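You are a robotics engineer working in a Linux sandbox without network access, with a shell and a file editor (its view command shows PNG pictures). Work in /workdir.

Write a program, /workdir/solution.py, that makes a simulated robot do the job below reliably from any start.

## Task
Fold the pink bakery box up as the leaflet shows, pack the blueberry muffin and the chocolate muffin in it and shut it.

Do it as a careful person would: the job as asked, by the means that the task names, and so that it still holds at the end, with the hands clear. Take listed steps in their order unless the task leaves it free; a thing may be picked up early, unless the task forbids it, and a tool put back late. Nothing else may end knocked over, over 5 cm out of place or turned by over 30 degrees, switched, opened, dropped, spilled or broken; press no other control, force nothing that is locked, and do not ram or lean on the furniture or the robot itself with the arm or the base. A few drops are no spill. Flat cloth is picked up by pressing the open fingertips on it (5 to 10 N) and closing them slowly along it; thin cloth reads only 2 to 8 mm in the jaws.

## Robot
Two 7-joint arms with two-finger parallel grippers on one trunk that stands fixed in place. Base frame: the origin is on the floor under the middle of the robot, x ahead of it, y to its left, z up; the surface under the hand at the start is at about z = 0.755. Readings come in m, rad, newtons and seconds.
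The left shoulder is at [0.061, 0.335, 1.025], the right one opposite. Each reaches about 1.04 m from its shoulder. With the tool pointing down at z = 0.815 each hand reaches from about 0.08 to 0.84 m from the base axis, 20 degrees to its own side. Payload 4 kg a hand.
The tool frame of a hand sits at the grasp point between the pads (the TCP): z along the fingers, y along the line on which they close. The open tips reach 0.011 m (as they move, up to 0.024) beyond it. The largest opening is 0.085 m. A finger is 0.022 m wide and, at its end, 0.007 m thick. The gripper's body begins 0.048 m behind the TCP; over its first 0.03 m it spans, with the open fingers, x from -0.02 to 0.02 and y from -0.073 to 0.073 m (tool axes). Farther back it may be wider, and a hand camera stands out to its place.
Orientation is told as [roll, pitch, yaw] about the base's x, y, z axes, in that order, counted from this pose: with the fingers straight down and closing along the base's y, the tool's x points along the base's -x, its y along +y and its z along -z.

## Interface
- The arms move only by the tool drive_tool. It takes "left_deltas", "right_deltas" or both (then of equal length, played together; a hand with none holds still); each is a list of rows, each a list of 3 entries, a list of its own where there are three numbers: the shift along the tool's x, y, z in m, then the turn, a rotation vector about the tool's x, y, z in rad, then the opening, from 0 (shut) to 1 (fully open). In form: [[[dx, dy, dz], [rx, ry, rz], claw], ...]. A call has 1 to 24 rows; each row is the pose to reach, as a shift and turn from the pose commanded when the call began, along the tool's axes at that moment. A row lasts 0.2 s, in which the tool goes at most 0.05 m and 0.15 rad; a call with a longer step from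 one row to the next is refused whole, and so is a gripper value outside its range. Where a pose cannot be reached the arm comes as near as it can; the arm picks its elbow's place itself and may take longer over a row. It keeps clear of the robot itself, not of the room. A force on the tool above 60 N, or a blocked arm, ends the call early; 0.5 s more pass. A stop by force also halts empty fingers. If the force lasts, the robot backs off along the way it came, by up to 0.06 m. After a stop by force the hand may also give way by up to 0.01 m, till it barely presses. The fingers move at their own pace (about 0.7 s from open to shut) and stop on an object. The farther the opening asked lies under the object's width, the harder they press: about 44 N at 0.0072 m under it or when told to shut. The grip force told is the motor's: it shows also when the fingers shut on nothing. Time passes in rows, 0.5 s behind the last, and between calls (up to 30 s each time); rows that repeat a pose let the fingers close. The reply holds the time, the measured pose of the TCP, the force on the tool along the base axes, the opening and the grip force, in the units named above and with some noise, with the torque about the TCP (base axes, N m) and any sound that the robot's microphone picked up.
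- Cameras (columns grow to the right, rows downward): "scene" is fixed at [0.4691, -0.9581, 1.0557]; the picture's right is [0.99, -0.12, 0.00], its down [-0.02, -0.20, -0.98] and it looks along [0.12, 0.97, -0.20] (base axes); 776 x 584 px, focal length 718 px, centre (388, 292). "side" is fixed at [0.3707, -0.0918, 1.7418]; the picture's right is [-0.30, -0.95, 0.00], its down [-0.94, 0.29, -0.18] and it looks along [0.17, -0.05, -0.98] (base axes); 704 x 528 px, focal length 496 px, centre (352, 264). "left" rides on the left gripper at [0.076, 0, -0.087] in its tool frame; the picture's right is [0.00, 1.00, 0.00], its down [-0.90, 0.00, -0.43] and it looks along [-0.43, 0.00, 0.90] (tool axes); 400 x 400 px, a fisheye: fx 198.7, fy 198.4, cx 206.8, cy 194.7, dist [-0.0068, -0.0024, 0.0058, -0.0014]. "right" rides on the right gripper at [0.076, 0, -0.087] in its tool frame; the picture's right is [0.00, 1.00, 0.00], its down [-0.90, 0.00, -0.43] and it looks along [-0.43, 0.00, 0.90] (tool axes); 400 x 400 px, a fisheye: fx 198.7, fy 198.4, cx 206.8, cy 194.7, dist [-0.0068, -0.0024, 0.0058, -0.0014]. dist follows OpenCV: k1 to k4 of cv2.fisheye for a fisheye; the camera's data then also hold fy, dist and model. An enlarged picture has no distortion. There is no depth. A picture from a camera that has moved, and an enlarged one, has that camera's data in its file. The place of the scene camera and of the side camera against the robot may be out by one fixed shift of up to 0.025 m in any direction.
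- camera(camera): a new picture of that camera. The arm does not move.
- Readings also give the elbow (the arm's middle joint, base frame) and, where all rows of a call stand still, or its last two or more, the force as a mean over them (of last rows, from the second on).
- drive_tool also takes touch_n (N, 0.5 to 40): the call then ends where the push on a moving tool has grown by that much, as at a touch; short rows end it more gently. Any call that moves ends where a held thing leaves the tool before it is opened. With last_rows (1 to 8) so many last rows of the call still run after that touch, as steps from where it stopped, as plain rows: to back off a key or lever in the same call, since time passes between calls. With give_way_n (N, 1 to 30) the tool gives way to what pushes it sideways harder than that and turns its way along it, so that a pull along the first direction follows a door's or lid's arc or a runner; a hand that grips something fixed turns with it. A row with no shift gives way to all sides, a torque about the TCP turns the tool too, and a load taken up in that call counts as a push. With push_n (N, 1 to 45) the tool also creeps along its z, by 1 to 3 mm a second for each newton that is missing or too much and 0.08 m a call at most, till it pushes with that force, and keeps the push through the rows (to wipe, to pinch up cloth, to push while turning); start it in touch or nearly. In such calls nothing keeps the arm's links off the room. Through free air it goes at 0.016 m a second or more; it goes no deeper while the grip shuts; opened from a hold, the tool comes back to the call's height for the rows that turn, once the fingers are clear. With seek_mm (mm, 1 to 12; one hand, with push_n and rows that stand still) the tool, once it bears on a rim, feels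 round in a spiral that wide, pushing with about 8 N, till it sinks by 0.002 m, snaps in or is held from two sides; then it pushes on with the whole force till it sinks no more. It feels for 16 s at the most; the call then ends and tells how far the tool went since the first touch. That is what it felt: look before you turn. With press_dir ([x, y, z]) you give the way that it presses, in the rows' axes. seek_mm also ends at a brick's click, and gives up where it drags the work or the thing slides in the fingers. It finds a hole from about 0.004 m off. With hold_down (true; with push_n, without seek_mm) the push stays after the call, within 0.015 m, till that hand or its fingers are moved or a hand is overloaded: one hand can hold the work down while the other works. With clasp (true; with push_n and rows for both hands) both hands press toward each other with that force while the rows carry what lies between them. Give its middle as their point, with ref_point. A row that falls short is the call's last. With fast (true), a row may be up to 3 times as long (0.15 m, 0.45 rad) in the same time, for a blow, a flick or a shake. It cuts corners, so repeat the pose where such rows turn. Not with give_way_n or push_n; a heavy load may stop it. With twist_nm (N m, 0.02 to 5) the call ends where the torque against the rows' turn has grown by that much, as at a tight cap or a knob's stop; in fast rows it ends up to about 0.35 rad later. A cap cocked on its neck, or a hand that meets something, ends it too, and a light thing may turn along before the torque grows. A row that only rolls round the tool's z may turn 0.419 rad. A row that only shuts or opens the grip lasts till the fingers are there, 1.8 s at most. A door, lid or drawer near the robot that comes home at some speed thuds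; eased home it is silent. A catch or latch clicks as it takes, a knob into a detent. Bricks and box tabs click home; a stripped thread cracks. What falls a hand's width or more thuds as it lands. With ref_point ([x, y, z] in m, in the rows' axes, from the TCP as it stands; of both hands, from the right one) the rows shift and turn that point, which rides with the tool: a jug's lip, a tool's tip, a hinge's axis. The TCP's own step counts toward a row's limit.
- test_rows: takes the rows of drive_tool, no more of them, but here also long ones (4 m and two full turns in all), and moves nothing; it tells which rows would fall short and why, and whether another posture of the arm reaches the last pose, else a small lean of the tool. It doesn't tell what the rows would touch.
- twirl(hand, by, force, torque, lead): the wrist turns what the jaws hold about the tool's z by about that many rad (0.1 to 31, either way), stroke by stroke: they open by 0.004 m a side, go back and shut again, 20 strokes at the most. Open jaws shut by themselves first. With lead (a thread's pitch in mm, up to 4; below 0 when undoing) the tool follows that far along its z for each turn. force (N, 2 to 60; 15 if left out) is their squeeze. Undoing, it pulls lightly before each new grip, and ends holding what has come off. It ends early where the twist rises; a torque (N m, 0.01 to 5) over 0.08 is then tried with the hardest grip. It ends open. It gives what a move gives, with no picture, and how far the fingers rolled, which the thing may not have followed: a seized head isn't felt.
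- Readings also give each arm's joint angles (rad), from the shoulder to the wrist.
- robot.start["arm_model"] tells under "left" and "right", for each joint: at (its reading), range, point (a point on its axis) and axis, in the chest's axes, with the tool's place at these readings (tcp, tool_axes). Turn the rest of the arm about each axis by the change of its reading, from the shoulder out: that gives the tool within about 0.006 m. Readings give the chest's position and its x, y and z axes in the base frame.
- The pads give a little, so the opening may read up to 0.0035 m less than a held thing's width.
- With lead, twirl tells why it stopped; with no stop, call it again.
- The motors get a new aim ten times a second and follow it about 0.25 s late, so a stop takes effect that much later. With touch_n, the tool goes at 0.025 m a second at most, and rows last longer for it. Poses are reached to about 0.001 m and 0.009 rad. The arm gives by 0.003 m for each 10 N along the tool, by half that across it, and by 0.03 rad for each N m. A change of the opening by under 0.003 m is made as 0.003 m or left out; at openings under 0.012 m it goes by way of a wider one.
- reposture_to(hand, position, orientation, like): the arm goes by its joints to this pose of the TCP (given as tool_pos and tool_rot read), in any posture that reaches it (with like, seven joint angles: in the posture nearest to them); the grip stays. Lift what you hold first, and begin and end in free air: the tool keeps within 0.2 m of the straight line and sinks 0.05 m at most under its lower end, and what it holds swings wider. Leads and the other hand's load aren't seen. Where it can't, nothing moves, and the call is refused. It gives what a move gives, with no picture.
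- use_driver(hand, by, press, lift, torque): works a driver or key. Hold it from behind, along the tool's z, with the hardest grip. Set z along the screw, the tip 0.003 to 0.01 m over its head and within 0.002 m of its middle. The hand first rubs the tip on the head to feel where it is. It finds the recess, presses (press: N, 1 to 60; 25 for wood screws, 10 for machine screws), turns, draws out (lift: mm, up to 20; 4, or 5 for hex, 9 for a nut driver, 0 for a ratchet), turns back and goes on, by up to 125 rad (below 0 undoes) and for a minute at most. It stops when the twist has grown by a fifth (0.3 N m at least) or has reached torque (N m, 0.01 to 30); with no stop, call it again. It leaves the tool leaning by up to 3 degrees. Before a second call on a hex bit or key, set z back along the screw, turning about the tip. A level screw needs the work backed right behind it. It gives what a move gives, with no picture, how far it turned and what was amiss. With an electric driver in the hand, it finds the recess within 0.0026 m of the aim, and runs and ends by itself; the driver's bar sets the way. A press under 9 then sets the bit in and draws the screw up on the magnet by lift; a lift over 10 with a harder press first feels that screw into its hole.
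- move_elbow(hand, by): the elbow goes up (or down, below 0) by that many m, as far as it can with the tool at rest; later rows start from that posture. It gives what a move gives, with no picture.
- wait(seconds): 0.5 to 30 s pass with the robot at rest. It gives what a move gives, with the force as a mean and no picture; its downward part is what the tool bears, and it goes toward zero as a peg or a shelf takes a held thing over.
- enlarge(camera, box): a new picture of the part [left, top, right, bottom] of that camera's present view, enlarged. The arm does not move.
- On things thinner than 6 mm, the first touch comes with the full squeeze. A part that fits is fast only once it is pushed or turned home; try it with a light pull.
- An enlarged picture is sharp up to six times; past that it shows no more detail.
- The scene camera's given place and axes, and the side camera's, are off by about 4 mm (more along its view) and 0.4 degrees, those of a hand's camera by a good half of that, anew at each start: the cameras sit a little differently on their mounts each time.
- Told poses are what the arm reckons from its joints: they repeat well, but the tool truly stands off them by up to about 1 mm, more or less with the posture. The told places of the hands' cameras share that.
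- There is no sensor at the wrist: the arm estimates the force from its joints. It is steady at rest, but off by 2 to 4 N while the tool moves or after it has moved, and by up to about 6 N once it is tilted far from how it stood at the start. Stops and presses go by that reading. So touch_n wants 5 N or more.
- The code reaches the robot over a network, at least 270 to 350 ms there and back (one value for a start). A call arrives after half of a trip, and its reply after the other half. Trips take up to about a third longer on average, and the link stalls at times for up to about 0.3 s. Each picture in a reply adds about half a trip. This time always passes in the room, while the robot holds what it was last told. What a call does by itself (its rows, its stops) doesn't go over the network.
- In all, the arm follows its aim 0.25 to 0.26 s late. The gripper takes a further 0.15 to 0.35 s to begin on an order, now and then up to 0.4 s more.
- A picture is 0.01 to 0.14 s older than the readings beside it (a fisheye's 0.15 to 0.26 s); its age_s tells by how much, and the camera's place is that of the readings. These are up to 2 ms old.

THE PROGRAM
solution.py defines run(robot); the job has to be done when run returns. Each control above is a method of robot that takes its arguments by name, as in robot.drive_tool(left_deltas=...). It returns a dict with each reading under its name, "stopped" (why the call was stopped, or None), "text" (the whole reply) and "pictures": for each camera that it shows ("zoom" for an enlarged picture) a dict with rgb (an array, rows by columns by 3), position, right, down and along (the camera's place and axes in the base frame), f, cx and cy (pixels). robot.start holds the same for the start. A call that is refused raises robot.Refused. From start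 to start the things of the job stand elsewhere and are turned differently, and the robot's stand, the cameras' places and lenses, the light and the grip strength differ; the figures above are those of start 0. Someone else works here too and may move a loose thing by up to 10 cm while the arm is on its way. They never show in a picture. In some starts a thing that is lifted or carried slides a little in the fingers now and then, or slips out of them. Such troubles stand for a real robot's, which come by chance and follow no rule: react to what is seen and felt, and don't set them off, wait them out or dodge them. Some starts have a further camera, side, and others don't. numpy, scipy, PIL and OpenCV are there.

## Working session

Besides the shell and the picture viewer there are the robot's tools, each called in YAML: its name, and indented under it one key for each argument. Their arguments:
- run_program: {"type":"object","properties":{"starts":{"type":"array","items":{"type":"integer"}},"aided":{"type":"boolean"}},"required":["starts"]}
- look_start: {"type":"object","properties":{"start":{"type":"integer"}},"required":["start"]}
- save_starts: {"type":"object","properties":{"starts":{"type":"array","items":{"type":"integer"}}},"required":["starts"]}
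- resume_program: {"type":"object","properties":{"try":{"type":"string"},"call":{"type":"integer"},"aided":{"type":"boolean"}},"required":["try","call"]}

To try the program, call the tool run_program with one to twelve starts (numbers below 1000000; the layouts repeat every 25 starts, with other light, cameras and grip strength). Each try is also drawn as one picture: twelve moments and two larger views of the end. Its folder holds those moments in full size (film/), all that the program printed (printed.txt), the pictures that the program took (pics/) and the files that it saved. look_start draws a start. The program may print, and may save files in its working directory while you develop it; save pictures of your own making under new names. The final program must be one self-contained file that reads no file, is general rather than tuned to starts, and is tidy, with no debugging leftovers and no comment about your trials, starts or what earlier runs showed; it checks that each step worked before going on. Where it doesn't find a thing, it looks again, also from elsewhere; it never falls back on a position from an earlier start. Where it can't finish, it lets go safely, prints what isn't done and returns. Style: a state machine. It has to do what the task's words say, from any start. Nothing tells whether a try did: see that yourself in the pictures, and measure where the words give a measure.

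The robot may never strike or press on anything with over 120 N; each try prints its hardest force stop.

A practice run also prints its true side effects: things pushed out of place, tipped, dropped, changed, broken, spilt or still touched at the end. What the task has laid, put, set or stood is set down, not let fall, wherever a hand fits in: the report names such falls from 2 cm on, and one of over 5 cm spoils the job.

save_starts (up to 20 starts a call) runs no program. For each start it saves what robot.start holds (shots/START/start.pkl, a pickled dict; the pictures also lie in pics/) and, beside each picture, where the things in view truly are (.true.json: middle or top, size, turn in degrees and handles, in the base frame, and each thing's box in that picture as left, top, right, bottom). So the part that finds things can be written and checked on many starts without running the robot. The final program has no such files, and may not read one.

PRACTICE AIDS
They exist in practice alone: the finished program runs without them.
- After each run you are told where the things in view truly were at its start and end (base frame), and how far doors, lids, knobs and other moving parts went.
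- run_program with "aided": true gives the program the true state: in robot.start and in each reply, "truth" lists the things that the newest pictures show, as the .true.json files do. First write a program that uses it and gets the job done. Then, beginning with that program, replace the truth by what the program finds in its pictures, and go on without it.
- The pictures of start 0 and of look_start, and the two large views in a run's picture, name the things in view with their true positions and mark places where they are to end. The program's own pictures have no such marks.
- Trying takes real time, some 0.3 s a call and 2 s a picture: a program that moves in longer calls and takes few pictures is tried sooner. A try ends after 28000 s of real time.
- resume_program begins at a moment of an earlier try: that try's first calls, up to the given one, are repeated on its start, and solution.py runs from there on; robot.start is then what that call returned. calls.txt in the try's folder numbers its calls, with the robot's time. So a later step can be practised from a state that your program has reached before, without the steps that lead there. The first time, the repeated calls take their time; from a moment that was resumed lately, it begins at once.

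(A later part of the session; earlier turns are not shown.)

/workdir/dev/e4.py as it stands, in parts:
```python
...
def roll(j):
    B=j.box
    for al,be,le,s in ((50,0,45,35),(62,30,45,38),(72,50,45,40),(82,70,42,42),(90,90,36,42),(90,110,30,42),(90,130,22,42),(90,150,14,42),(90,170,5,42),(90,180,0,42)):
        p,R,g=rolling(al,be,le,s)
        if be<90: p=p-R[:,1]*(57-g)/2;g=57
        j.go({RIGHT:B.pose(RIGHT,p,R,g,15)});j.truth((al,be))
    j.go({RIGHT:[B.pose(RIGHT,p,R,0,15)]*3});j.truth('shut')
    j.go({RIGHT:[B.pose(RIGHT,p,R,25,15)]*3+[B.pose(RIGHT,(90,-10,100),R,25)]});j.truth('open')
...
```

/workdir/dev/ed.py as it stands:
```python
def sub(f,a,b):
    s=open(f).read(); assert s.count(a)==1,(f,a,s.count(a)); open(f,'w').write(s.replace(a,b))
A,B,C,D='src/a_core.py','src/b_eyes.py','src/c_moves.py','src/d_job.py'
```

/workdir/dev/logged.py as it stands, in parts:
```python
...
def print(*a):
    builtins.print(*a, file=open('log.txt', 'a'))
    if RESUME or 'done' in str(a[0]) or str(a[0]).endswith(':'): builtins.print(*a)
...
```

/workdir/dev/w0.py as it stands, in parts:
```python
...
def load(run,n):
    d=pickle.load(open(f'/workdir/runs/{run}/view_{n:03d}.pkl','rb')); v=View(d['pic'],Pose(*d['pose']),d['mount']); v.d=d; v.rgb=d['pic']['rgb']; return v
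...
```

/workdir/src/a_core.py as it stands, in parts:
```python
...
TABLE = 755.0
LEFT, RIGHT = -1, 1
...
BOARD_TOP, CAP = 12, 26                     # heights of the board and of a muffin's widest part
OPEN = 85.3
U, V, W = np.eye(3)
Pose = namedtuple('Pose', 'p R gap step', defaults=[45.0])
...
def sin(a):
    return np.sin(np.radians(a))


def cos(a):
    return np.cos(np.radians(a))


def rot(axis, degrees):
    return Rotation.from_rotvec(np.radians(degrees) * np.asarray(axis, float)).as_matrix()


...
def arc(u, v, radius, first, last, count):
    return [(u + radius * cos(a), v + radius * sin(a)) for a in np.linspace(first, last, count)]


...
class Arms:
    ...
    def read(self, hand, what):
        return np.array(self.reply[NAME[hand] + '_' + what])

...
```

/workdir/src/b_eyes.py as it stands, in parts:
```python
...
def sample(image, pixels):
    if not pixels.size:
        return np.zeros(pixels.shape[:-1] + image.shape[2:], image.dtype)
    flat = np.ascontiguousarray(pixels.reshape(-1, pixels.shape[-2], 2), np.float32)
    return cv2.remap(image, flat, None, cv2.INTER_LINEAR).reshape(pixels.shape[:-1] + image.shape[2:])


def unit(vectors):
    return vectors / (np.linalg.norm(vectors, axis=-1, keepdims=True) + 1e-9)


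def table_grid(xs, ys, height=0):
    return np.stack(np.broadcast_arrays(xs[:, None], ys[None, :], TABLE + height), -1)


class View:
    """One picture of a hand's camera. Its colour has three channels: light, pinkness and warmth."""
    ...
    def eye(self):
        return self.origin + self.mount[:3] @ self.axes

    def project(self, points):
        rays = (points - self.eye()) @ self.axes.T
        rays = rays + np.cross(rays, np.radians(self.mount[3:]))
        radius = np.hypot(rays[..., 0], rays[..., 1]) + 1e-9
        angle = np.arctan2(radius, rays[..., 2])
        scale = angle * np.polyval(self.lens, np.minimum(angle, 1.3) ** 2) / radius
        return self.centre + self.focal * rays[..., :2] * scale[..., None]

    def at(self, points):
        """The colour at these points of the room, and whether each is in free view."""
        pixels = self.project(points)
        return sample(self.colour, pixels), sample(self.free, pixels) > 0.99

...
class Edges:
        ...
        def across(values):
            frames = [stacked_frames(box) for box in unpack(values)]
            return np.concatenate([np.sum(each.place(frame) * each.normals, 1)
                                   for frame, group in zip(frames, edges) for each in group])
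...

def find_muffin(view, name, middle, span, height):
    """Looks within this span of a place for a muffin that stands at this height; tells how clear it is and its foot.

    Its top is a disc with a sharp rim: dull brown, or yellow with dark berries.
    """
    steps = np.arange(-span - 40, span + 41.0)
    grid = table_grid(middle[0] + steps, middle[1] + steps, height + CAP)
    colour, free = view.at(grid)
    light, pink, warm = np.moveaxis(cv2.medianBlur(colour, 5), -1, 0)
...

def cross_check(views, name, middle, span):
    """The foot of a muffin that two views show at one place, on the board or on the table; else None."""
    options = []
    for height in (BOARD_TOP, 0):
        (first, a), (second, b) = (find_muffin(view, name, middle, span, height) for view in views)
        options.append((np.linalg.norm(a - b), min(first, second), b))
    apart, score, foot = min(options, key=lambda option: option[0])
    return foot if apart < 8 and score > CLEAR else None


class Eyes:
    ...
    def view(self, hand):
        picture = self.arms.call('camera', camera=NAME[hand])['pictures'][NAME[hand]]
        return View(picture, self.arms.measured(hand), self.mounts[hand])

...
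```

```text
truly, parts that move: pink bakery box right outer wall turns from 90 (shut) to 0 (open) degrees: -0 at the start, -0 to 90.4 on the way, 89.6 at the end; pink bakery box right wall top turns from 90 (shut) to 0 (open) degrees: -0 at the start, -0 to 89.4 on the way, 89.3 at the end; pink bakery box right front ear turns from 90 (shut) to 0 (open) degrees: -0 at the start, -27.7 to 154.5 on the way, 89.4 at the end; pink bakery box right inner wall turns from 90 (shut) to 0 (open) degrees: -0 at the start, -0 to 107.2 on the way, 90 at the end; pink bakery box right back ear turns from 90 (shut) to 0 (open) degrees: 0 at the start, -18.3 to 152.9 on the way, 89.4 at the end; pink bakery box front wall turns from 90 (shut) to 0 (open) degrees: -0 at the start, -0 to 150.4 on the way, 89.2 at the end; pink bakery box back wall turns from 90 (shut) to 0 (open) degrees: -0 at the start, -0 to 146 on the way, 91.2 at the end; pink bakery box right lid wing turns from 90 (shut) to 0 (open) degrees: 0 at the start, -0.3 to 168.5 on the way, 99.2 at the end
done

start 220: the program ran to its end; ended at 599 s after 279 calls; force stops 0; side effects: none; picture: runs/067_start220/film.png
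truly, at the start (base frame, m): pink bakery box middle [0.471, -0.134, 0.756], turned -104.0 degrees; blueberry muffin middle [0.486, 0.162, 0.787], turned 85.0 degrees; pink bakery box inside top [0.474, -0.135, 0.757], turned -104.0 degrees; chocolate muffin middle [0.586, 0.154, 0.787], turned 125.0 degrees; pink bakery box back wall middle [0.543, -0.152, 0.756], turned to -0.0 degrees (shut 90.0, open 0.0); muffin board middle [0.536, 0.158, 0.761], turned -95.0 degrees; pink bakery box right back ear middle [0.519, -0.241, 0.756], turned to 0.0 degrees (shut 90.0, open 0.0); pink bakery box right outer wall middle [0.445, -0.238, 0.756], turned to -0.0 degrees (shut 90.0, open 0.0); pink bakery box lid middle [0.614, -0.17, 0.756], turned to -0.0 degrees (shut 90.0, open 0.0); pink bakery box right lid wing middle [0.592, -0.257, 0.756], turned to 0.0 degrees (shut 90.0, open 0.0); pink bakery box right wall top middle [0.437, -0.271, 0.756], turned to -0.0 degrees (shut 90.0, open 0.0); pink bakery box left back ear middle [0.563, -0.062, 0.756], turned to 0.0 degrees (shut 90.0, open 0.0); pink bakery box front wall middle [0.399, -0.117, 0.756], turned to 0.0 degrees (shut 90.0, open 0.0); pink bakery box right front ear middle [0.378, -0.206, 0.756], turned to -0.0 degrees (shut 90.0, open 0.0); pink bakery box right inner wall middle [0.429, -0.302, 0.756], turned to -0.0 degrees (shut 90.0, open 0.0); pink bakery box left outer wall middle [0.496, -0.03, 0.756], turned to -0.0 degrees (shut 90.0, open 0.0)
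truly, at the end (base frame, m): pink bakery box middle [0.422, -0.184, 0.756], turned -91.0 degrees; blueberry muffin middle [0.438, -0.213, 0.777], turned 15.0 degrees; pink bakery box inside top [0.426, -0.184, 0.757], turned -91.0 degrees; chocolate muffin middle [0.454, -0.04, 0.779], turned 65.0 degrees; pink bakery box right lid wing middle [0.509, -0.275, 0.85], turned to 1.3 degrees (shut 90.0, open 0.0); pink bakery box left lid wing middle [0.511, -0.095, 0.85], turned to 0.0 degrees (shut 90.0, open 0.0); pink bakery box right wall top middle [0.421, -0.258, 0.818], turned to 88.7 degrees (shut 90.0, open 0.0); pink bakery box left wall top middle [0.423, -0.11, 0.818], turned to 87.8 degrees (shut 90.0, open 0.0); pink bakery box right outer wall middle [0.421, -0.26, 0.787], turned to 89.5 degrees (shut 90.0, open 0.0); pink bakery box left outer wall middle [0.423, -0.108, 0.787], turned to 89.5 degrees (shut 90.0, open 0.0); pink bakery box right front ear middle [0.395, -0.257, 0.785], turned to 89.3 degrees (shut 90.0, open 0.0); pink bakery box left front ear middle [0.397, -0.11, 0.785], turned to 89.3 degrees (shut 90.0, open 0.0); pink bakery box right inner wall middle [0.421, -0.255, 0.788], turned to 90.6 degrees (shut 90.0, open 0.0); pink bakery box left inner wall middle [0.423, -0.113, 0.788], turned to 91.5 degrees (shut 90.0, open 0.0); pink bakery box right back ear middle [0.461, -0.258, 0.79], turned to 89.9 degrees (shut 90.0, open 0.0); pink bakery box left back ear middle [0.463, -0.111, 0.79], turned to 89.8 degrees (shut 90.0, open 0.0)
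truly, parts that move: pink bakery box back wall turns from 90 (shut) to 0 (open) degrees: -0 at the start, -0 to 146.3 on the way, 63.4 at the end; pink bakery box right back ear turns from 90 (shut) to 0 (open) degrees: 0 at the start, -19.2 to 154.1 on the way, 89.9 at the end; pink bakery box right outer wall turns from 90 (shut) to 0 (open) degrees: -0 at the start, -0 to 90.4 on the way, 89.5 at the end; pink bakery box lid turns from 90 (shut) to 0 (open) degrees: -0 at the start, -1.2 to 7.5 on the way, 2.5 at the end; pink bakery box right lid wing turns from 90 (shut) to 0 (open) degrees: 0 at the start, 0 to 1.4 on the way, 1.3 at the end; pink bakery box right wall top turns from 90 (shut) to 0 (open) degrees: -0 at the start, -0 to 88.7 on the way, 88.7 at the end; pink bakery box left back ear turns from 90 (shut) to 0 (open) degrees: 0 at the start, -19.2 to 154.2 on the way, 89.8 at the end; pink bakery box front wall turns from 90 (shut) to 0 (open) degrees: 0 at the start, 0 to 151.9 on the way, 89.1 at the end
pack: the muffin is not between the fingers
seek: not in sight: chocolate muffin
seek: not in sight: chocolate muffin
seek: not in sight: chocolate muffin
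seek: not in sight: chocolate muffin
seek: not in sight: chocolate muffin
seek: not in sight: chocolate muffin
not done: the chocolate muffin is not packed; the box is not shut; gave up at the step seek

start 221: the program ran to its end; ended at 510 s after 194 calls; force stops 0; side effects: none; picture: runs/067_start221/film.png
truly, at the start (base frame, m): pink bakery box middle [0.486, -0.151, 0.756], turned -85.0 degrees; blueberry muffin middle [0.622, 0.17, 0.787], turned -48.0 degrees; pink bakery box inside top [0.49, -0.151, 0.757], turned -85.0 degrees; chocolate muffin middle [0.548, 0.103, 0.787], turned -8.0 degrees; pink bakery box right outer wall middle [0.494, -0.258, 0.756], turned to -0.0 degrees (shut 90.0, open 0.0); pink bakery box right wall top middle [0.497, -0.291, 0.756], turned to -0.0 degrees (shut 90.0, open 0.0); pink bakery box right front ear middle [0.421, -0.249, 0.756], turned to -0.0 degrees (shut 90.0, open 0.0); pink bakery box right back ear middle [0.565, -0.237, 0.756], turned to 0.0 degrees (shut 90.0, open 0.0); pink bakery box right inner wall middle [0.499, -0.324, 0.756], turned to -0.0 degrees (shut 90.0, open 0.0); pink bakery box front wall middle [0.412, -0.157, 0.756], turned to 0.0 degrees (shut 90.0, open 0.0); pink bakery box back wall middle [0.56, -0.145, 0.756], turned to -0.0 degrees (shut 90.0, open 0.0); pink bakery box left inner wall middle [0.472, 0.021, 0.756], turned to -0.0 degrees (shut 90.0, open 0.0); pink bakery box right lid wing middle [0.64, -0.229, 0.756], turned to 0.0 degrees (shut 90.0, open 0.0); muffin board middle [0.585, 0.137, 0.761], turned 132.0 degrees; pink bakery box left wall top middle [0.474, -0.011, 0.756], turned to -0.0 degrees (shut 90.0, open 0.0); pink bakery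 box lid middle [0.633, -0.14, 0.756], turned to -0.0 degrees (shut 90.0, open 0.0)
truly, at the end (base frame, m): pink bakery box middle [0.463, -0.23, 0.756], turned -85.0 degrees; blueberry muffin middle [0.476, -0.199, 0.777], turned -117.0 degrees; pink bakery box inside top [0.467, -0.23, 0.757], turned -85.0 degrees; chocolate muffin middle [0.481, -0.255, 0.777], turned -68.0 degrees; pink bakery box left wall top middle [0.457, -0.157, 0.818], turned to 88.2 degrees (shut 90.0, open 0.0); pink bakery box right wall top middle [0.47, -0.304, 0.818], turned to 88.0 degrees (shut 90.0, open 0.0); pink bakery box left outer wall middle [0.457, -0.154, 0.787], turned to 89.6 degrees (shut 90.0, open 0.0); pink bakery box left lid wing middle [0.459, -0.165, 0.793], turned to 95.3 degrees (shut 90.0, open 0.0); pink bakery box left inner wall middle [0.457, -0.159, 0.788], turned to 91.1 degrees (shut 90.0, open 0.0); pink bakery box left front ear middle [0.432, -0.159, 0.785], turned to 89.3 degrees (shut 90.0, open 0.0); pink bakery box right front ear middle [0.445, -0.306, 0.785], turned to 89.3 degrees (shut 90.0, open 0.0); pink bakery box left back ear middle [0.481, -0.155, 0.785], turned to 89.4 degrees (shut 90.0, open 0.0); pink bakery box right outer wall middle [0.47, -0.306, 0.787], turned to 89.6 degrees (shut 90.0, open 0.0); pink bakery box right lid wing middle [0.47, -0.295, 0.793], turned to 94.5 degrees (shut 90.0, open 0.0); pink bakery box right inner wall middle [0.47, -0.301, 0.788], turned to 91.3 degrees (shut 90.0, open 0.0); pink bakery box right back ear middle [0.494, -0.301, 0.785], turned to 89.4 degrees (shut 90.0, open 0.0)
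truly, parts that move: pink bakery box right outer wall turns from 90 (shut) to 0 (open) degrees: -0 at the start, -0 to 90.4 on the way, 89.6 at the end; pink bakery box right wall top turns from 90 (shut) to 0 (open) degrees: -0 at the start, -0 to 88 on the way, 88 at the end; pink bakery box right front ear turns from 90 (shut) to 0 (open) degrees: -0 at the start, -27.7 to 153.3 on the way, 89.3 at the end; pink bakery box right back ear turns from 90 (shut) to 0 (open) degrees: 0 at the start, -14.5 to 152.5 on the way, 89.4 at the end; pink bakery box right inner wall turns from 90 (shut) to 0 (open) degrees: -0 at the start, -0 to 106.4 on the way, 91.3 at the end; pink bakery box front wall turns from 90 (shut) to 0 (open) degrees: 0 at the start, 0 to 150.2 on the way, 89.2 at the end; pink bakery box back wall turns from 90 (shut) to 0 (open) degrees: -0 at the start, -0 to 145.1 on the way, 91.2 at the end; pink bakery box left inner wall turns from 90 (shut) to 0 (open) degrees: -0 at the start, -0 to 106 on the way, 91.1 at the end
done

start 222: the program ran to its end; ended at 562 s after 200 calls; force stops 0; side effects: none; picture: runs/067_start222/film.png
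truly, at the start (base frame, m): pink bakery box middle [0.506, -0.135, 0.756], turned -91.0 degrees; blueberry muffin middle [0.478, 0.162, 0.787], turned 84.0 degrees; pink bakery box inside top [0.51, -0.135, 0.757], turned -91.0 degrees; chocolate muffin middle [0.577, 0.152, 0.787], turned 124.0 degrees; pink bakery box right outer wall middle [0.505, -0.242, 0.756], turned to -0.0 degrees (shut 90.0, open 0.0); pink bakery box right wall top middle [0.504, -0.275, 0.756], turned to -0.0 degrees (shut 90.0, open 0.0); pink bakery box right front ear middle [0.432, -0.226, 0.756], turned to -0.0 degrees (shut 90.0, open 0.0); pink bakery box right back ear middle [0.577, -0.228, 0.756], turned to 0.0 degrees (shut 90.0, open 0.0); pink bakery box right inner wall middle [0.504, -0.308, 0.756], turned to -0.0 degrees (shut 90.0, open 0.0); pink bakery box front wall middle [0.432, -0.134, 0.756], turned to 0.0 degrees (shut 90.0, open 0.0); pink bakery box back wall middle [0.58, -0.136, 0.756], turned to -0.0 degrees (shut 90.0, open 0.0); pink bakery box right lid wing middle [0.653, -0.227, 0.756], turned to 0.0 degrees (shut 90.0, open 0.0); pink bakery box lid middle [0.654, -0.137, 0.756], turned to -0.0 degrees (shut 90.0, open 0.0); pink bakery box left front ear middle [0.434, -0.042, 0.756], turned to -0.0 degrees (shut 90.0, open 0.0); pink bakery box left outer wall middle [0.507, -0.028, 0.756], turned to -0.0 degrees (shut 90.0, open 0.0); pink bakery box left back ear middle [0.579, -0.044, 0.756], turned to 0.0 degrees (shut 90.0, open 0.0)
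truly, at the end (base frame, m): pink bakery box middle [0.408, -0.19, 0.756], turned -89.0 degrees; blueberry muffin middle [0.424, -0.217, 0.777], turned 15.0 degrees; pink bakery box inside top [0.412, -0.19, 0.757], turned -89.0 degrees; chocolate muffin middle [0.423, -0.159, 0.777], turned 53.0 degrees; pink bakery box right wall top middle [0.409, -0.263, 0.818], turned to 89.1 degrees (shut 90.0, open 0.0); pink bakery box left wall top middle [0.407, -0.116, 0.818], turned to 87.9 degrees (shut 90.0, open 0.0); pink bakery box right outer wall middle [0.409, -0.266, 0.787], turned to 89.6 degrees (shut 90.0, open 0.0); pink bakery box left outer wall middle [0.407, -0.114, 0.787], turned to 89.6 degrees (shut 90.0, open 0.0); pink bakery box right front ear middle [0.384, -0.264, 0.785], turned to 89.3 degrees (shut 90.0, open 0.0); pink bakery box left front ear middle [0.382, -0.116, 0.785], turned to 89.3 degrees (shut 90.0, open 0.0); pink bakery box right inner wall middle [0.409, -0.261, 0.788], turned to 90.2 degrees (shut 90.0, open 0.0); pink bakery box left inner wall middle [0.407, -0.119, 0.788], turned to 91.5 degrees (shut 90.0, open 0.0); pink bakery box right lid wing middle [0.41, -0.254, 0.793], turned to 98.0 degrees (shut 90.0, open 0.0); pink bakery box left lid wing middle [0.408, -0.124, 0.793], turned to 95.5 degrees (shut 90.0, open 0.0); pink bakery box left back ear middle [0.431, -0.116, 0.785], turned to 89.4 degrees (shut 90.0, open 0.0); pink bakery box right back ear middle [0.433, -0.263, 0.785], turned to 89.4 degrees (shut 90.0, open 0.0)
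truly, parts that move: pink bakery box right outer wall turns from 90 (shut) to 0 (open) degrees: -0 at the start, -0 to 90.4 on the way, 89.6 at the end; pink bakery box right wall top turns from 90 (shut) to 0 (open) degrees: -0 at the start, -0 to 89.2 on the way, 89.1 at the end; pink bakery box right front ear turns from 90 (shut) to 0 (open) degrees: -0 at the start, -41.5 to 153.2 on the way, 89.3 at the end; pink bakery box right back ear turns from 90 (shut) to 0 (open) degrees: 0 at the start, -18.7 to 153.2 on the way, 89.4 at the end; pink bakery box right inner wall turns from 90 (shut) to 0 (open) degrees: -0 at the start, -0 to 107.5 on the way, 90.2 at the end; pink bakery box front wall turns from 90 (shut) to 0 (open) degrees: 0 at the start, 0 to 153.4 on the way, 89.2 at the end; pink bakery box back wall turns from 90 (shut) to 0 (open) degrees: -0 at the start, -0 to 146.2 on the way, 91.1 at the end; pink bakery box right lid wing turns from 90 (shut) to 0 (open) degrees: 0 at the start, -0.4 to 166.4 on the way, 98 at the end
done

start 223: the program ran to its end; ended at 536 s after 198 calls; force stops 0; side effects: none; picture: runs/067_start223/film.png
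truly, at the start (base frame, m): pink bakery box middle [0.493, -0.063, 0.756], turned -52.0 degrees; blueberry muffin middle [0.498, 0.259, 0.787], turned 73.0 degrees; pink bakery box inside top [0.496, -0.06, 0.757], turned -52.0 degrees; chocolate muffin middle [0.594, 0.23, 0.787], turned 113.0 degrees; pink bakery box right outer wall middle [0.559, -0.147, 0.756], turned to -0.0 degrees (shut 90.0, open 0.0); pink bakery box right wall top middle [0.58, -0.173, 0.756], turned to -0.0 degrees (shut 90.0, open 0.0); pink bakery box right front ear middle [0.493, -0.18, 0.756], turned to -0.0 degrees (shut 90.0, open 0.0); pink bakery box right back ear middle [0.607, -0.09, 0.756], turned to 0.0 degrees (shut 90.0, open 0.0); pink bakery box front wall middle [0.435, -0.108, 0.756], turned to 0.0 degrees (shut 90.0, open 0.0); pink bakery box back wall middle [0.552, -0.017, 0.756], turned to -0.0 degrees (shut 90.0, open 0.0); pink bakery box right inner wall middle [0.6, -0.199, 0.756], turned to -0.0 degrees (shut 90.0, open 0.0); pink bakery box right lid wing middle [0.665, -0.043, 0.756], turned to 0.0 degrees (shut 90.0, open 0.0); pink bakery box lid middle [0.61, 0.029, 0.756], turned to -0.0 degrees (shut 90.0, open 0.0); pink bakery box left outer wall middle [0.427, 0.022, 0.756], turned to -0.0 degrees (shut 90.0, open 0.0); pink bakery box left front ear middle [0.379, -0.035, 0.756], turned to -0.0 degrees (shut 90.0, open 0.0); pink bakery box left back ear middle [0.494, 0.055, 0.756], turned to 0.0 degrees (shut 90.0, open 0.0)
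truly, at the end (base frame, m): pink bakery box middle [0.461, -0.19, 0.756], turned -89.0 degrees; blueberry muffin middle [0.476, -0.16, 0.777], turned -6.0 degrees; pink bakery box inside top [0.465, -0.19, 0.757], turned -89.0 degrees; chocolate muffin middle [0.477, -0.217, 0.777], turned 37.0 degrees; pink bakery box left wall top middle [0.459, -0.116, 0.818], turned to 87.0 degrees (shut 90.0, open 0.0); pink bakery box right wall top middle [0.463, -0.264, 0.818], turned to 88.2 degrees (shut 90.0, open 0.0); pink bakery box left outer wall middle [0.459, -0.114, 0.787], turned to 89.6 degrees (shut 90.0, open 0.0); pink bakery box right outer wall middle [0.463, -0.266, 0.787], turned to 89.6 degrees (shut 90.0, open 0.0); pink bakery box right front ear middle [0.438, -0.264, 0.785], turned to 89.4 degrees (shut 90.0, open 0.0); pink bakery box left front ear middle [0.434, -0.117, 0.785], turned to 89.3 degrees (shut 90.0, open 0.0); pink bakery box left inner wall middle [0.459, -0.119, 0.788], turned to 92.3 degrees (shut 90.0, open 0.0); pink bakery box left lid wing middle [0.461, -0.125, 0.794], turned to 96.1 degrees (shut 90.0, open 0.0); pink bakery box right inner wall middle [0.463, -0.261, 0.788], turned to 91.2 degrees (shut 90.0, open 0.0); pink bakery box right lid wing middle [0.464, -0.255, 0.794], turned to 96.2 degrees (shut 90.0, open 0.0); pink bakery box left back ear middle [0.484, -0.116, 0.785], turned to 89.4 degrees (shut 90.0, open 0.0); pink bakery box lid middle [0.461, -0.19, 0.816], turned to 91.5 degrees (shut 90.0, open 0.0)
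truly, parts that move: pink bakery box right outer wall turns from 90 (shut) to 0 (open) degrees: -0 at the start, -0 to 90.4 on the way, 89.6 at the end; pink bakery box right wall top turns from 90 (shut) to 0 (open) degrees: -0 at the start, -0 to 88.2 on the way, 88.2 at the end; pink bakery box right front ear turns from 90 (shut) to 0 (open) degrees: -0 at the start, -31 to 156.6 on the way, 89.4 at the end; pink bakery box right back ear turns from 90 (shut) to 0 (open) degrees: 0 at the start, -20.1 to 151.7 on the way, 89.4 at the end; pink bakery box front wall turns from 90 (shut) to 0 (open) degrees: 0 at the start, 0 to 151.1 on the way, 89.4 at the end; pink bakery box back wall turns from 90 (shut) to 0 (open) degrees: -0 at the start, -0 to 146.6 on the way, 90.8 at the end; pink bakery box right inner wall turns from 90 (shut) to 0 (open) degrees: -0 at the start, -0 to 107.1 on the way, 91.2 at the end; pink bakery box right lid wing turns from 90 (shut) to 0 (open) degrees: 0 at the start, -0.4 to 164.7 on the way, 96.2 at the end
done
```

```bash
cd /workdir && cp solution.py final_067.py && cp -r src src_bak_067 && sed -n 125,175p runs/067_start220/calls.txt | cut -c1-220; ls runs/067_start220/pics/*.png | xargs -n1 basename | sed -n 30,70p | tr '\n' ' '
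```

```text
125 383.3 s camera
126 383.9 s camera
127 386.0 s drive_tool
128 386.4 s camera
129 388.8 s drive_tool
130 389.9 s drive_tool
131 390.3 s camera
132 390.9 s camera
133 394.4 s drive_tool
134 394.9 s camera
135 396.4 s drive_tool
136 396.9 s camera
137 399.3 s drive_tool
138 401.4 s drive_tool
139 402.9 s wait
140 404.2 s drive_tool
141 405.8 s wait
142 409.5 s drive_tool
143 411.1 s wait
144 412.7 s wait
145 414.2 s wait
146 415.8 s wait
147 417.9 s drive_tool
148 419.5 s drive_tool
149 421.4 s drive_tool
150 421.7 s camera
151 422.3 s camera
152 424.4 s drive_tool
153 424.8 s camera
154 426.1 s drive_tool
155 426.5 s camera
156 429.1 s drive_tool
157 432.0 s drive_tool
158 432.3 s camera
159 434.3 s drive_tool
160 434.7 s camera
161 437.0 s drive_tool
162 437.4 s camera
163 440.3 s drive_tool
164 440.7 s camera
165 443.7 s drive_tool
166 444.1 s camera
167 446.0 s drive_tool
168 446.4 s camera
169 447.8 s drive_tool
170 450.1 s drive_tool
171 450.4 s camera
172 451.0 s camera
173 453.1 s drive_tool
174 453.4 s camera
175 454.8 s drive_tool
143_left.png 145_left.png 157_left.png 158_right.png 160_left.png 163_left.png 164_right.png 166_left.png 168_left.png 183_left.png 184_right.png 186_left.png 189_left.png 192_left.png 194_left.png 196_left.png 198_left.png 200_left.png 202_left.png 206_left.png 207_right.png 209_left.png 211_left.png 214_left.png 216_left.png 218_left.png 220_left.png 222_left.png 225_left.png 228_left.png 229_right.png 231_left.png 233_left.png 236_left.png 238_left.png 240_left.png 242_left.png 245_left.png 247_left.png 250_left.png 251_right.png 
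```

View /workdir/runs/067_start220/film.png

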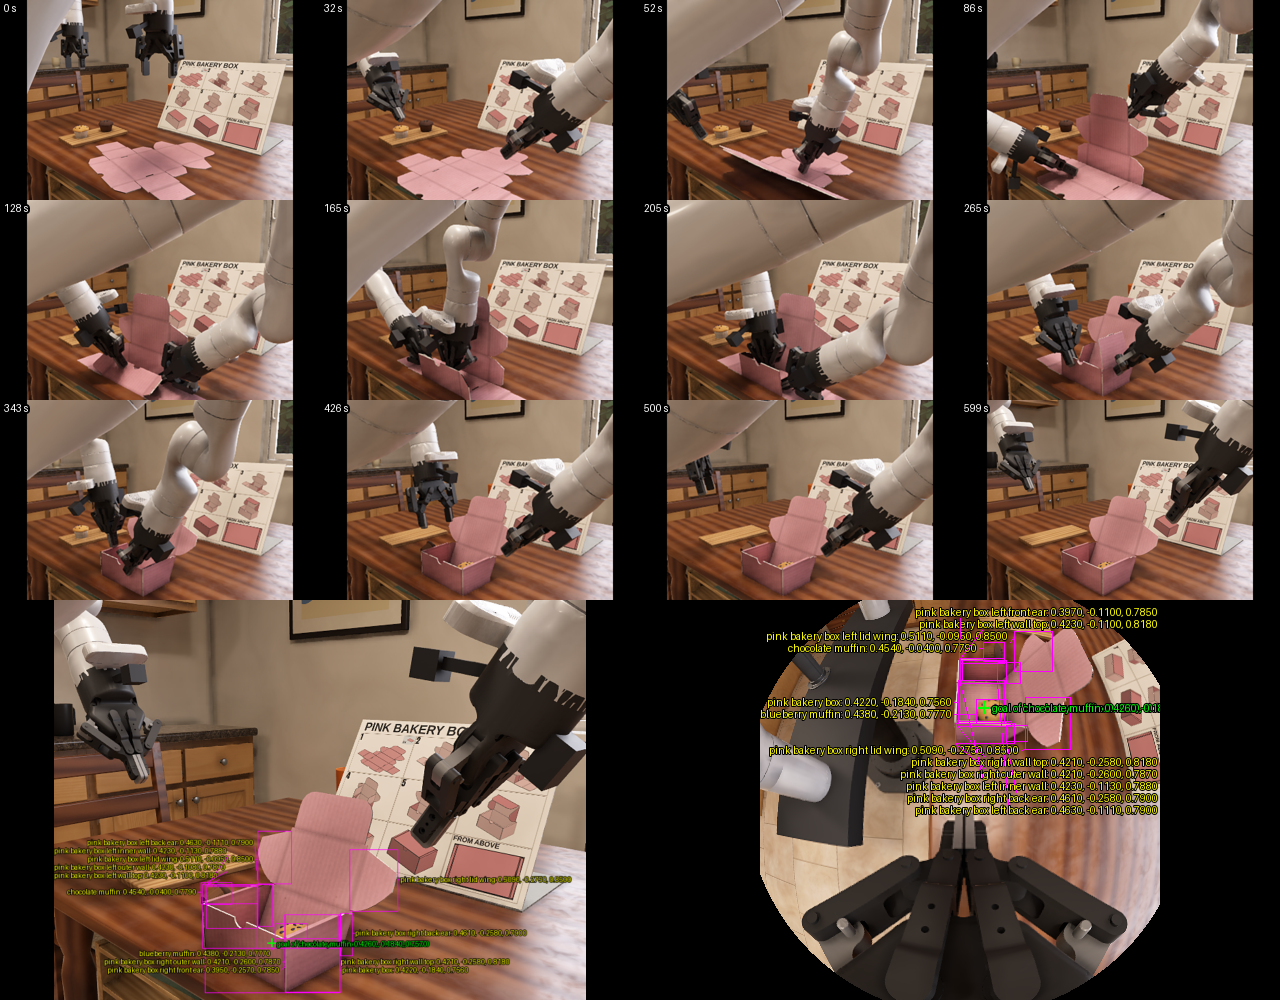

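```bash
cd /workdir && python3 - <<'EOF'
from PIL import Image, ImageDraw
ns=['168_left','183_left','186_left','189_left','192_left','194_left','196_left','198_left','200_left','202_left','206_left','209_left']
im=Image.new('RGB',(1600,1200))
for i,n in enumerate(ns):
    t=Image.open(f'runs/067_start220/pics/{n}.png').convert('RGB'); ImageDraw.Draw(t).text((4,4),n,fill='yellow'); im.paste(t,(i%4*400,i//4*400))
im.save('pics/f220.png')
EOF
```

```text
(no output)
```

View /workdir/pics/f220.png

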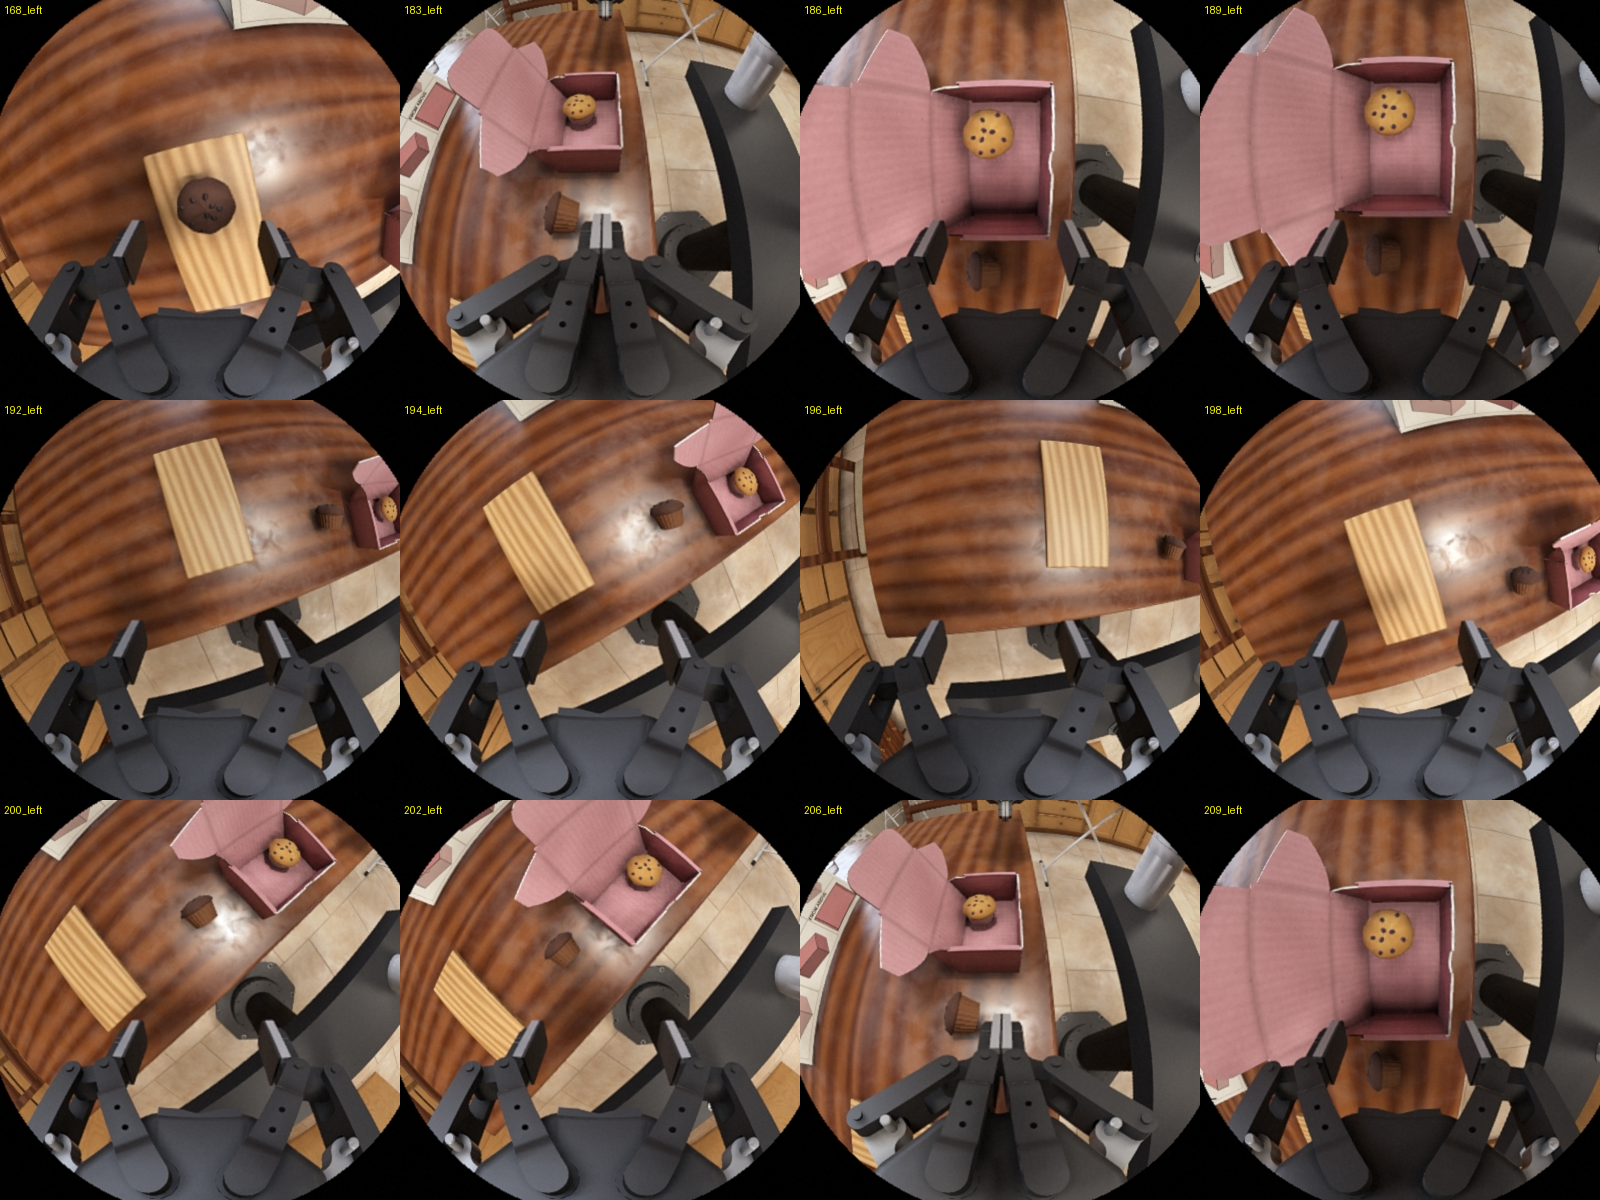

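```bash
cd /workdir && grep -n "side\|pack\|seek" runs/065_start53/log.txt | cut -c1-150; ls dev | tr '\n' ' '; echo; cat dev/x2[0-9].py 2>/dev/null | tail -40; python3 - <<'EOF'
import pickle,glob,json
d=pickle.load(open(sorted(glob.glob('shots/*/start.pkl'))[0],'rb'))
for h in ('left',):
    m=d['arm_model'][h]
    print(m.keys() if isinstance(m,dict) else type(m))
    for j in (m['joints'] if 'joints' in m else []): print(j['range'])
f=sorted(glob.glob('shots/*/pics/*scene*.true.json'))[0]
for t in json.load(open(f)) if isinstance(json.load(open(f)),list) else json.load(open(f))['things']:
    if 'muffin' in t['name']: print(t)
EOF
cat runs/067_start220/pics/202_left.json
```

```text
13:[96] t=291 fold_side 1 [ 466.2 -223.5  -87.8] [0.9 0.4] ag=0.96 bac=67 rfe=89 (0s)
15:[114] t=344 fold_side -1 [ 466.5 -222.5  -87.6] [-0.9  0.4] ag=0.99 lbe=89 (0s)
18:[129] t=372 pack chocolate muffin [ 469.7 -222.6  -87.5] [0.2 3.2] ag=0.99  (0s)
21:[135] t=378 seek [ 469.8 -222.2  -87.5] [-0.4  0.1] ag=0.98  (0s)
24:[150] t=406 pack blueberry muffin [ 469.9 -221.2  -88.4] [-1.1  0.2] ag=0.98 bac=64 (0s)
27:[156] t=414 seek [ 469.9 -221.1  -88.3] [-0.1 -0.1] ag=0.98  (0s)
aided.py card.pkl core.py des.py des2.py dj.py dry.py dry2.py e1.py e10.py e11.py e12.py e13.py e14.py e15.py e16.py e2.py e3.py e4.py e5.py e6.py e7.py e8.py e9.py ed.py edges.pkl ends.py harness.py jt.py lib0.py lib1.py logged.py model.py muf.pkl ov.py sum.sh sw2.py swiv.py tidy1.py v0.py v1.py v2.py v3.py v4.py v5.py v6.py w0.py w1.py w2.py w3.py w4.py w5.py w6.py w7.py w8.py w9.py x1.py x2.py x3.py x4.py x5.py x6.py x7.py x8.py 
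dict_keys(['at', 'range', 'point', 'axis', 'slides', 'tcp', 'tool_axes'])
{'name': 'blueberry muffin', 'centre': [0.497, 0.079, 0.787], 'size': [0.054, 0.054, 0.04], 'yaw': 63.0, 'tilt': 0, 'foot_top_z': [0.767, 0.806], 'box': [310, 317, 348, 348]}
{'name': 'chocolate muffin', 'centre': [0.586, 0.033, 0.787], 'size': [0.054, 0.054, 0.04], 'yaw': 103.0, 'tilt': 0, 'foot_top_z': [0.767, 0.806], 'box': [374, 323, 412, 355]}
{'name': 'muffin board', 'centre': [0.542, 0.056, 0.761], 'size': [0.11, 0.22, 0.012], 'yaw': -117.0, 'tilt': 0, 'foot_top_z': [0.755, 0.767], 'box': [276, 332, 443, 375]}
{"position": [0.4063, -0.0799, 1.0686], "right": [-0.7666, -0.6422, 0.0026], "down": [-0.6243, 0.7462, 0.2313], "along": [-0.1504, 0.1756, -0.9729], "f": 198.7, "cx": 206.8, "cy": 194.7, "fy": 198.4, "dist": [-0.0068, -0.0024, 0.0058, -0.0014], "model": "fisheye", "age_s": 0.186}
```

```bash
cd /workdir && python3 - <<'EOF'
import json, numpy as np, cv2
from PIL import Image
exec(open('src/a_core.py').read()); exec(open('src/b_eyes.py').read())
ims=[]
for n in ['183_left','194_left','200_left','202_left','206_left']:
    j=json.load(open(f'runs/067_start220/pics/{n}.json')); rgb=np.array(Image.open(f'runs/067_start220/pics/{n}.png').convert('RGB'))
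    j['rgb']=rgb
    v=View(j,Pose(np.array([0,0,3000.]),np.eye(3),0),np.zeros(6))
    c=np.array([454,-40,779.]); d=unit(c-v.eye()); a=unit(np.array([1,0,0.])-d*d[0]); b=np.cross(a,d)
    s=np.arange(-40,40,0.25)
    g=c+s[None,:,None]*b-s[:,None,None]*a
    t=sample(rgb,v.project(g)); t=np.clip(t*1.5,0,255).astype(np.uint8)
    for k in range(0,320,40): t[k,::4]=255; t[::4,k]=255
    ims.append(t); print(n,d.round(2),np.linalg.norm(c-v.eye()).round())
Image.fromarray(np.hstack(ims)).save('pics/lying.png')
EOF
```

```text
183_left [ 0.22 -0.23 -0.95] 244.0
194_left [-0.02 -0.36 -0.93] 310.0
200_left [ 0.15 -0.11 -0.98] 294.0
202_left [ 0.16  0.13 -0.98] 296.0
206_left [ 0.21 -0.23 -0.95] 244.0
```

View /workdir/pics/lying.png

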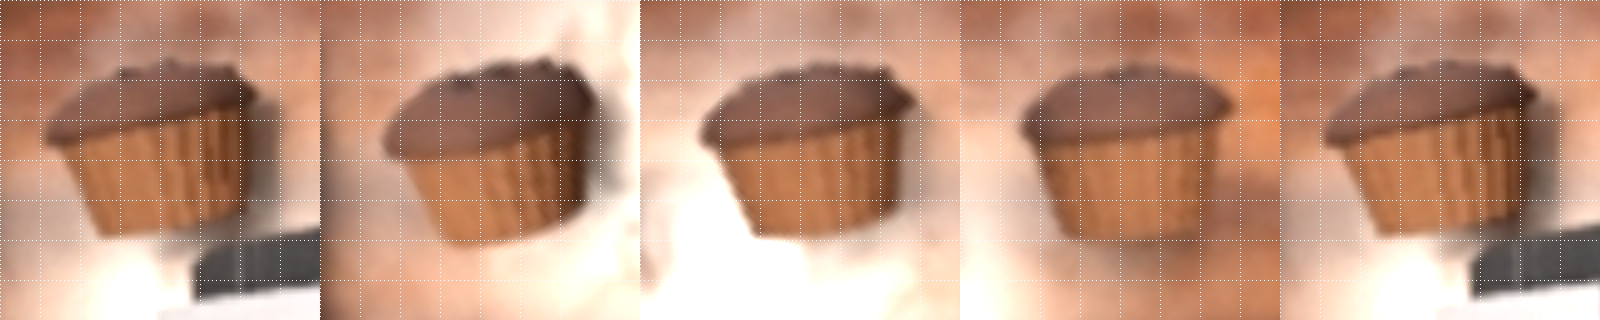

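```bash
cd /workdir && cat > dev/ed2.py <<'EOF'
from ed import *
s = open(B).read()
a, b = s.index('def find_muffin('), s.index('def cross_check(')
new = '''class Plan:
    """A view redrawn from above, a pixel to the mm, level with the rim of a muffin that rests at this height."""

    def __init__(self, view, middle, span, height):
        steps = np.arange(-span - 40, span + 41.0)
        self.grid = table_grid(middle[0] + steps, middle[1] + steps, height + CAP)
        self.colour, self.free = view.at(self.grid)
        light, pink, self.warm = np.moveaxis(cv2.medianBlur(self.colour, 5), -1, 0)
        self.yellow = cv2.morphologyEx(np.clip((-0.15 - pink) / 0.25, 0, 1), cv2.MORPH_CLOSE, np.ones((9, 9)))
        self.brown = np.exp(-((pink - 0.09) / 0.25) ** 2 - ((self.warm - 0.55) / 0.35) ** 2)
        self.brown *= np.clip((5.1 - light) / 0.4, 0, 1)
        weighed = cv2.GaussianBlur(self.colour * np.float32([1, 2.5, 2]), (0, 0), 1.2)
        dx, dy = (cv2.Sobel(weighed, cv2.CV_32F, *order, scale=1 / 8) for order in ((0, 1), (1, 0)))
        self.across = [np.tanh(np.linalg.norm(dx * float(cos(a)) + dy * float(sin(a)), axis=-1) / 0.1) * self.free
                       for a in range(0, 180, 6)]

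    def mean(self, image, part):
        return cv2.filter2D(np.float32(image * self.free), -1, np.float32(part / part.sum()))

    def sharpness(self, outline):
        """For each place, how clearly an edge runs along this closed outline around it."""
        dx, dy = (np.roll(outline, 2, 0) - np.roll(outline, -2, 0)).T
        normals = np.int32(np.round(np.degrees(np.arctan2(dx, -dy)) / 6)) % 30
        return sum(np.roll(self.across[normal], -point, (0, 1))
                   for point, normal in zip(np.int32(np.round(outline)), normals)) / len(outline)

    def peak(self, score):
        """The best score, and the spot under the muffin's rim that has it."""
        score = cv2.GaussianBlur(np.float32(score), (0, 0), 1)[40:-40, 40:-40]
        return score.max(), self.grid[40:-40, 40:-40].reshape(-1, 3)[score.argmax()] - CAP * W


def find_muffin(view, name, middle, span, height):
    """Looks within this span of a place for a muffin that stands at this height; tells how clear it is and its foot.

    Its top is a disc with a sharp rim: dull brown, or yellow with dark berries.
    """
    plan = Plan(view, middle, span, height)
    radius = np.hypot(*np.mgrid[-40:41, -40:41])
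    disc, ring = radius < 24, (radius > 31) & (radius < 38)
    if name.startswith('blueberry'):
        soft = cv2.GaussianBlur(plan.colour[..., 0], (0, 0), 1.5)
        xx, xy, yy = (cv2.Sobel(soft, cv2.CV_32F, *order, scale=1 / 4) for order in ((2, 0), (1, 1), (0, 2)))
        berries = np.clip(((xx + yy) / 2 - np.hypot((xx - yy) / 2, xy) - 0.005) / 0.005, 0, 1)
        berries *= plan.yellow * (plan.warm > 0.3)
        studded = cv2.dilate(plan.mean(berries, disc) - 2 * plan.mean(berries, radius > 27), np.ones((9, 9)))
        alike = (plan.mean(plan.yellow, disc) - 0.2 * plan.mean(plan.yellow, ring)) * np.clip(studded / 0.04, 0, 1)
    else:
        alike = plan.mean(plan.brown, disc) - 0.5 * plan.mean(plan.brown, ring)
    return plan.peak(alike * plan.sharpness(np.array(arc(0, 0, 27, 0, 354, 60))))


def toppled_shape(sight, heading):
    """What a plan drawn along this line of sight shows of a muffin on its side, top to the heading: top and cup."""
    R = rot(W, heading) @ rot(V, TOPPLED)
    parts = (1, ((27, 0), (21, 8), (10, 13))), (2, ((24, -1), (19, -CAP)))
    image = np.zeros((81, 81), np.uint8)
    for label, rings in parts[::1 if sight @ R[:, 2] > 0 else -1]:
        points = np.array([(x, y, z) for radius, z in rings for x, y in arc(0, 0, radius, 0, 345, 24)]) @ R.T
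        points -= np.outer(points[:, 2] / sight[2], sight)
        cv2.fillConvexPoly(image, cv2.convexHull(np.int32(np.round(points[:, 1::-1] + 40))), label)
    return image == 1, image == 2


def find_toppled(view, name, middle, span, height):
    """Like find_muffin for one that lies on its side; also tells the heading to which its top points."""
    plan, found = Plan(view, middle, span, height), []
    tone = plan.yellow if name.startswith('blueberry') else plan.brown
    for heading in range(0, 360, 8):
        top, cup = toppled_shape(np.r_[middle[:2], TABLE + height + CAP] - view.eye(), heading)
        sharpness = 1
        for part in (top, cup):
            outline = max(cv2.findContours(np.uint8(part), cv2.RETR_EXTERNAL, cv2.CHAIN_APPROX_NONE)[0], key=len)
            sharpness = sharpness * plan.sharpness(outline[::3, 0, ::-1] - 40)
        alike = plan.mean(tone, top) - 0.5 * plan.mean(tone, cup)
        found.append((*plan.peak(alike * np.sqrt(sharpness)), heading))
    return max(found, key=lambda option: option[0])


'''
open(B, 'w').write(s[:a] + new + s[b:])
sub(A, "OPEN = 85.3\n", "TOPPLED = 73                                # how far a muffin on its side is tipped\nOPEN = 85.3\n")
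EOF
PYTHONPATH=dev python3 dev/ed2.py && cat > dev/t1.py <<'EOF'
import json, time, glob, pickle
from PIL import Image
old = {}; exec(open('src_bak_067/a_core.py').read() + open('src_bak_067/b_eyes.py').read(), old)
exec(open('src/a_core.py').read()); exec(open('src/b_eyes.py').read())
np.set_printoptions(precision=1, suppress=True)
worst = 0; far = 0; n = 0
for f in sorted(glob.glob('runs/065_start5[358]/view_*.pkl'))[::3]:
    d = pickle.load(open(f, 'rb'))
    if d['hand'] != LEFT: continue
    v = View(d['pic'], Pose(*d['pose']), d['mount'])
    for name in ('blueberry muffin', 'chocolate muffin'):
        a = old['find_muffin'](v, name, v.eye(), 120, 12); b = find_muffin(v, name, v.eye(), 120, 12)
        worst = max(worst, abs(a[0] - b[0])); n += 1
        if a[0] > 0.2: far = max(far, np.linalg.norm(a[1] - b[1]))
print('upright old/new', n, worst, far)
for n in ['194_left','198_left','200_left','202_left','186_left', '168_left']:
    j=json.load(open(f'runs/067_start220/pics/{n}.json')); j['rgb']=np.array(Image.open(f'runs/067_start220/pics/{n}.png').convert('RGB'))
    v=View(j,Pose(np.array([0,0,3000.]),np.eye(3),0),np.zeros(6))
    for name in ('blueberry muffin', 'chocolate muffin'):
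        t=time.time(); print(n, name[:4], *find_toppled(v, name, v.eye(), 120, 0), '|', *find_toppled(v, name, (454,-40), 30, 0), '| up', *find_muffin(v, name, (454,-40), 30, 0), round(time.time()-t,1))
EOF
python3 dev/t1.py; cat dev/x8.py | head -40
```

```text
upright old/new 52 0.0031915903 2.23606797749979
194_left blue 0.38838103 [439.7 187.8 755. ] 352 | 0.00016037242 [450. -42. 755.] 224 | up 0.0 [424. -70. 755.] 0.8
194_left choc 0.46802044 [463.7 -38.2 755. ] 344 | 0.48341373 [463. -37. 755.] 352 | up 0.3108093 [459. -35. 755.] 0.8
198_left blue 0.37292638 [463.4 211.2 755. ] 264 | 0.0004925459 [424. -42. 755.] 248 | up 0.0 [424. -70. 755.] 0.9
198_left choc 0.41911975 [648.4 121.2 755. ] 0 | 0.37044778 [463. -38. 755.] 352 | up 0.2040238 [468. -58. 755.] 0.9
200_left blue 0.36742 [521.7 105.  755. ] 88 | 0.0 [424. -70. 755.] 0 | up 0.0 [424. -70. 755.] 0.9
200_left choc 0.40234575 [464.7 -38.  755. ] 352 | 0.5250069 [463. -38. 755.] 352 | up 0.2716065 [460. -36. 755.] 1.0
202_left blue 0.51195604 [ 443.3 -199.9  755. ] 256 | 0.0019241656 [484. -12. 755.] 72 | up 0.0 [424. -70. 755.] 1.0
202_left choc 0.44552314 [466.3 -38.9 755. ] 352 | 0.4940498 [464. -39. 755.] 352 | up 0.2524398 [482. -40. 755.] 0.9
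186_left blue 0.5696868 [ 443. -224.  755.] 88 | 0.09260302 [465. -10. 755.] 40 | up 4.2702013e-20 [458. -11. 755.] 0.9
186_left choc 0.45586726 [ 362. -162.  755.] 168 | 0.39060938 [464. -42. 755.] 352 | up 0.24565835 [463. -70. 755.] 0.9
168_left blue 0.40583155 [538.  202.9 755. ] 264 | 0.019459458 [462. -30. 755.] 168 | up 0.0 [424. -70. 755.] 1.0
168_left choc 0.501633 [592.  173.9 755. ] 248 | 0.17910522 [484. -41. 755.] 56 | up 0.15882869 [454. -49. 755.] 0.9
def run(robot):
    j, report = resumed(robot, ('063_start54', 110)); H = j.hands
    j.lost = True
    j.muffins['blueberry muffin'] = j.muffins['blueberry muffin'] + (60, 70, 0)
    j.muffins['chocolate muffin'] = j.muffins['chocolate muffin'] + (60, 190, 0)
    old, n = H.pack, [0]
    def pack(muffin, place):
        n[0] += 1
        if n[0] == 1: return old(muffin + (-85, 0, 0), place)
        if n[0] == 2:
            go = H.go
            def once(ways, check=None, **k):
                H.go = go; go({LEFT: ways[LEFT][:2]}, check); raise Trouble('injected stop while carrying')
            H.go = once
        return old(muffin, place)
    H.pack = pack
    j.run(); report('end')
```

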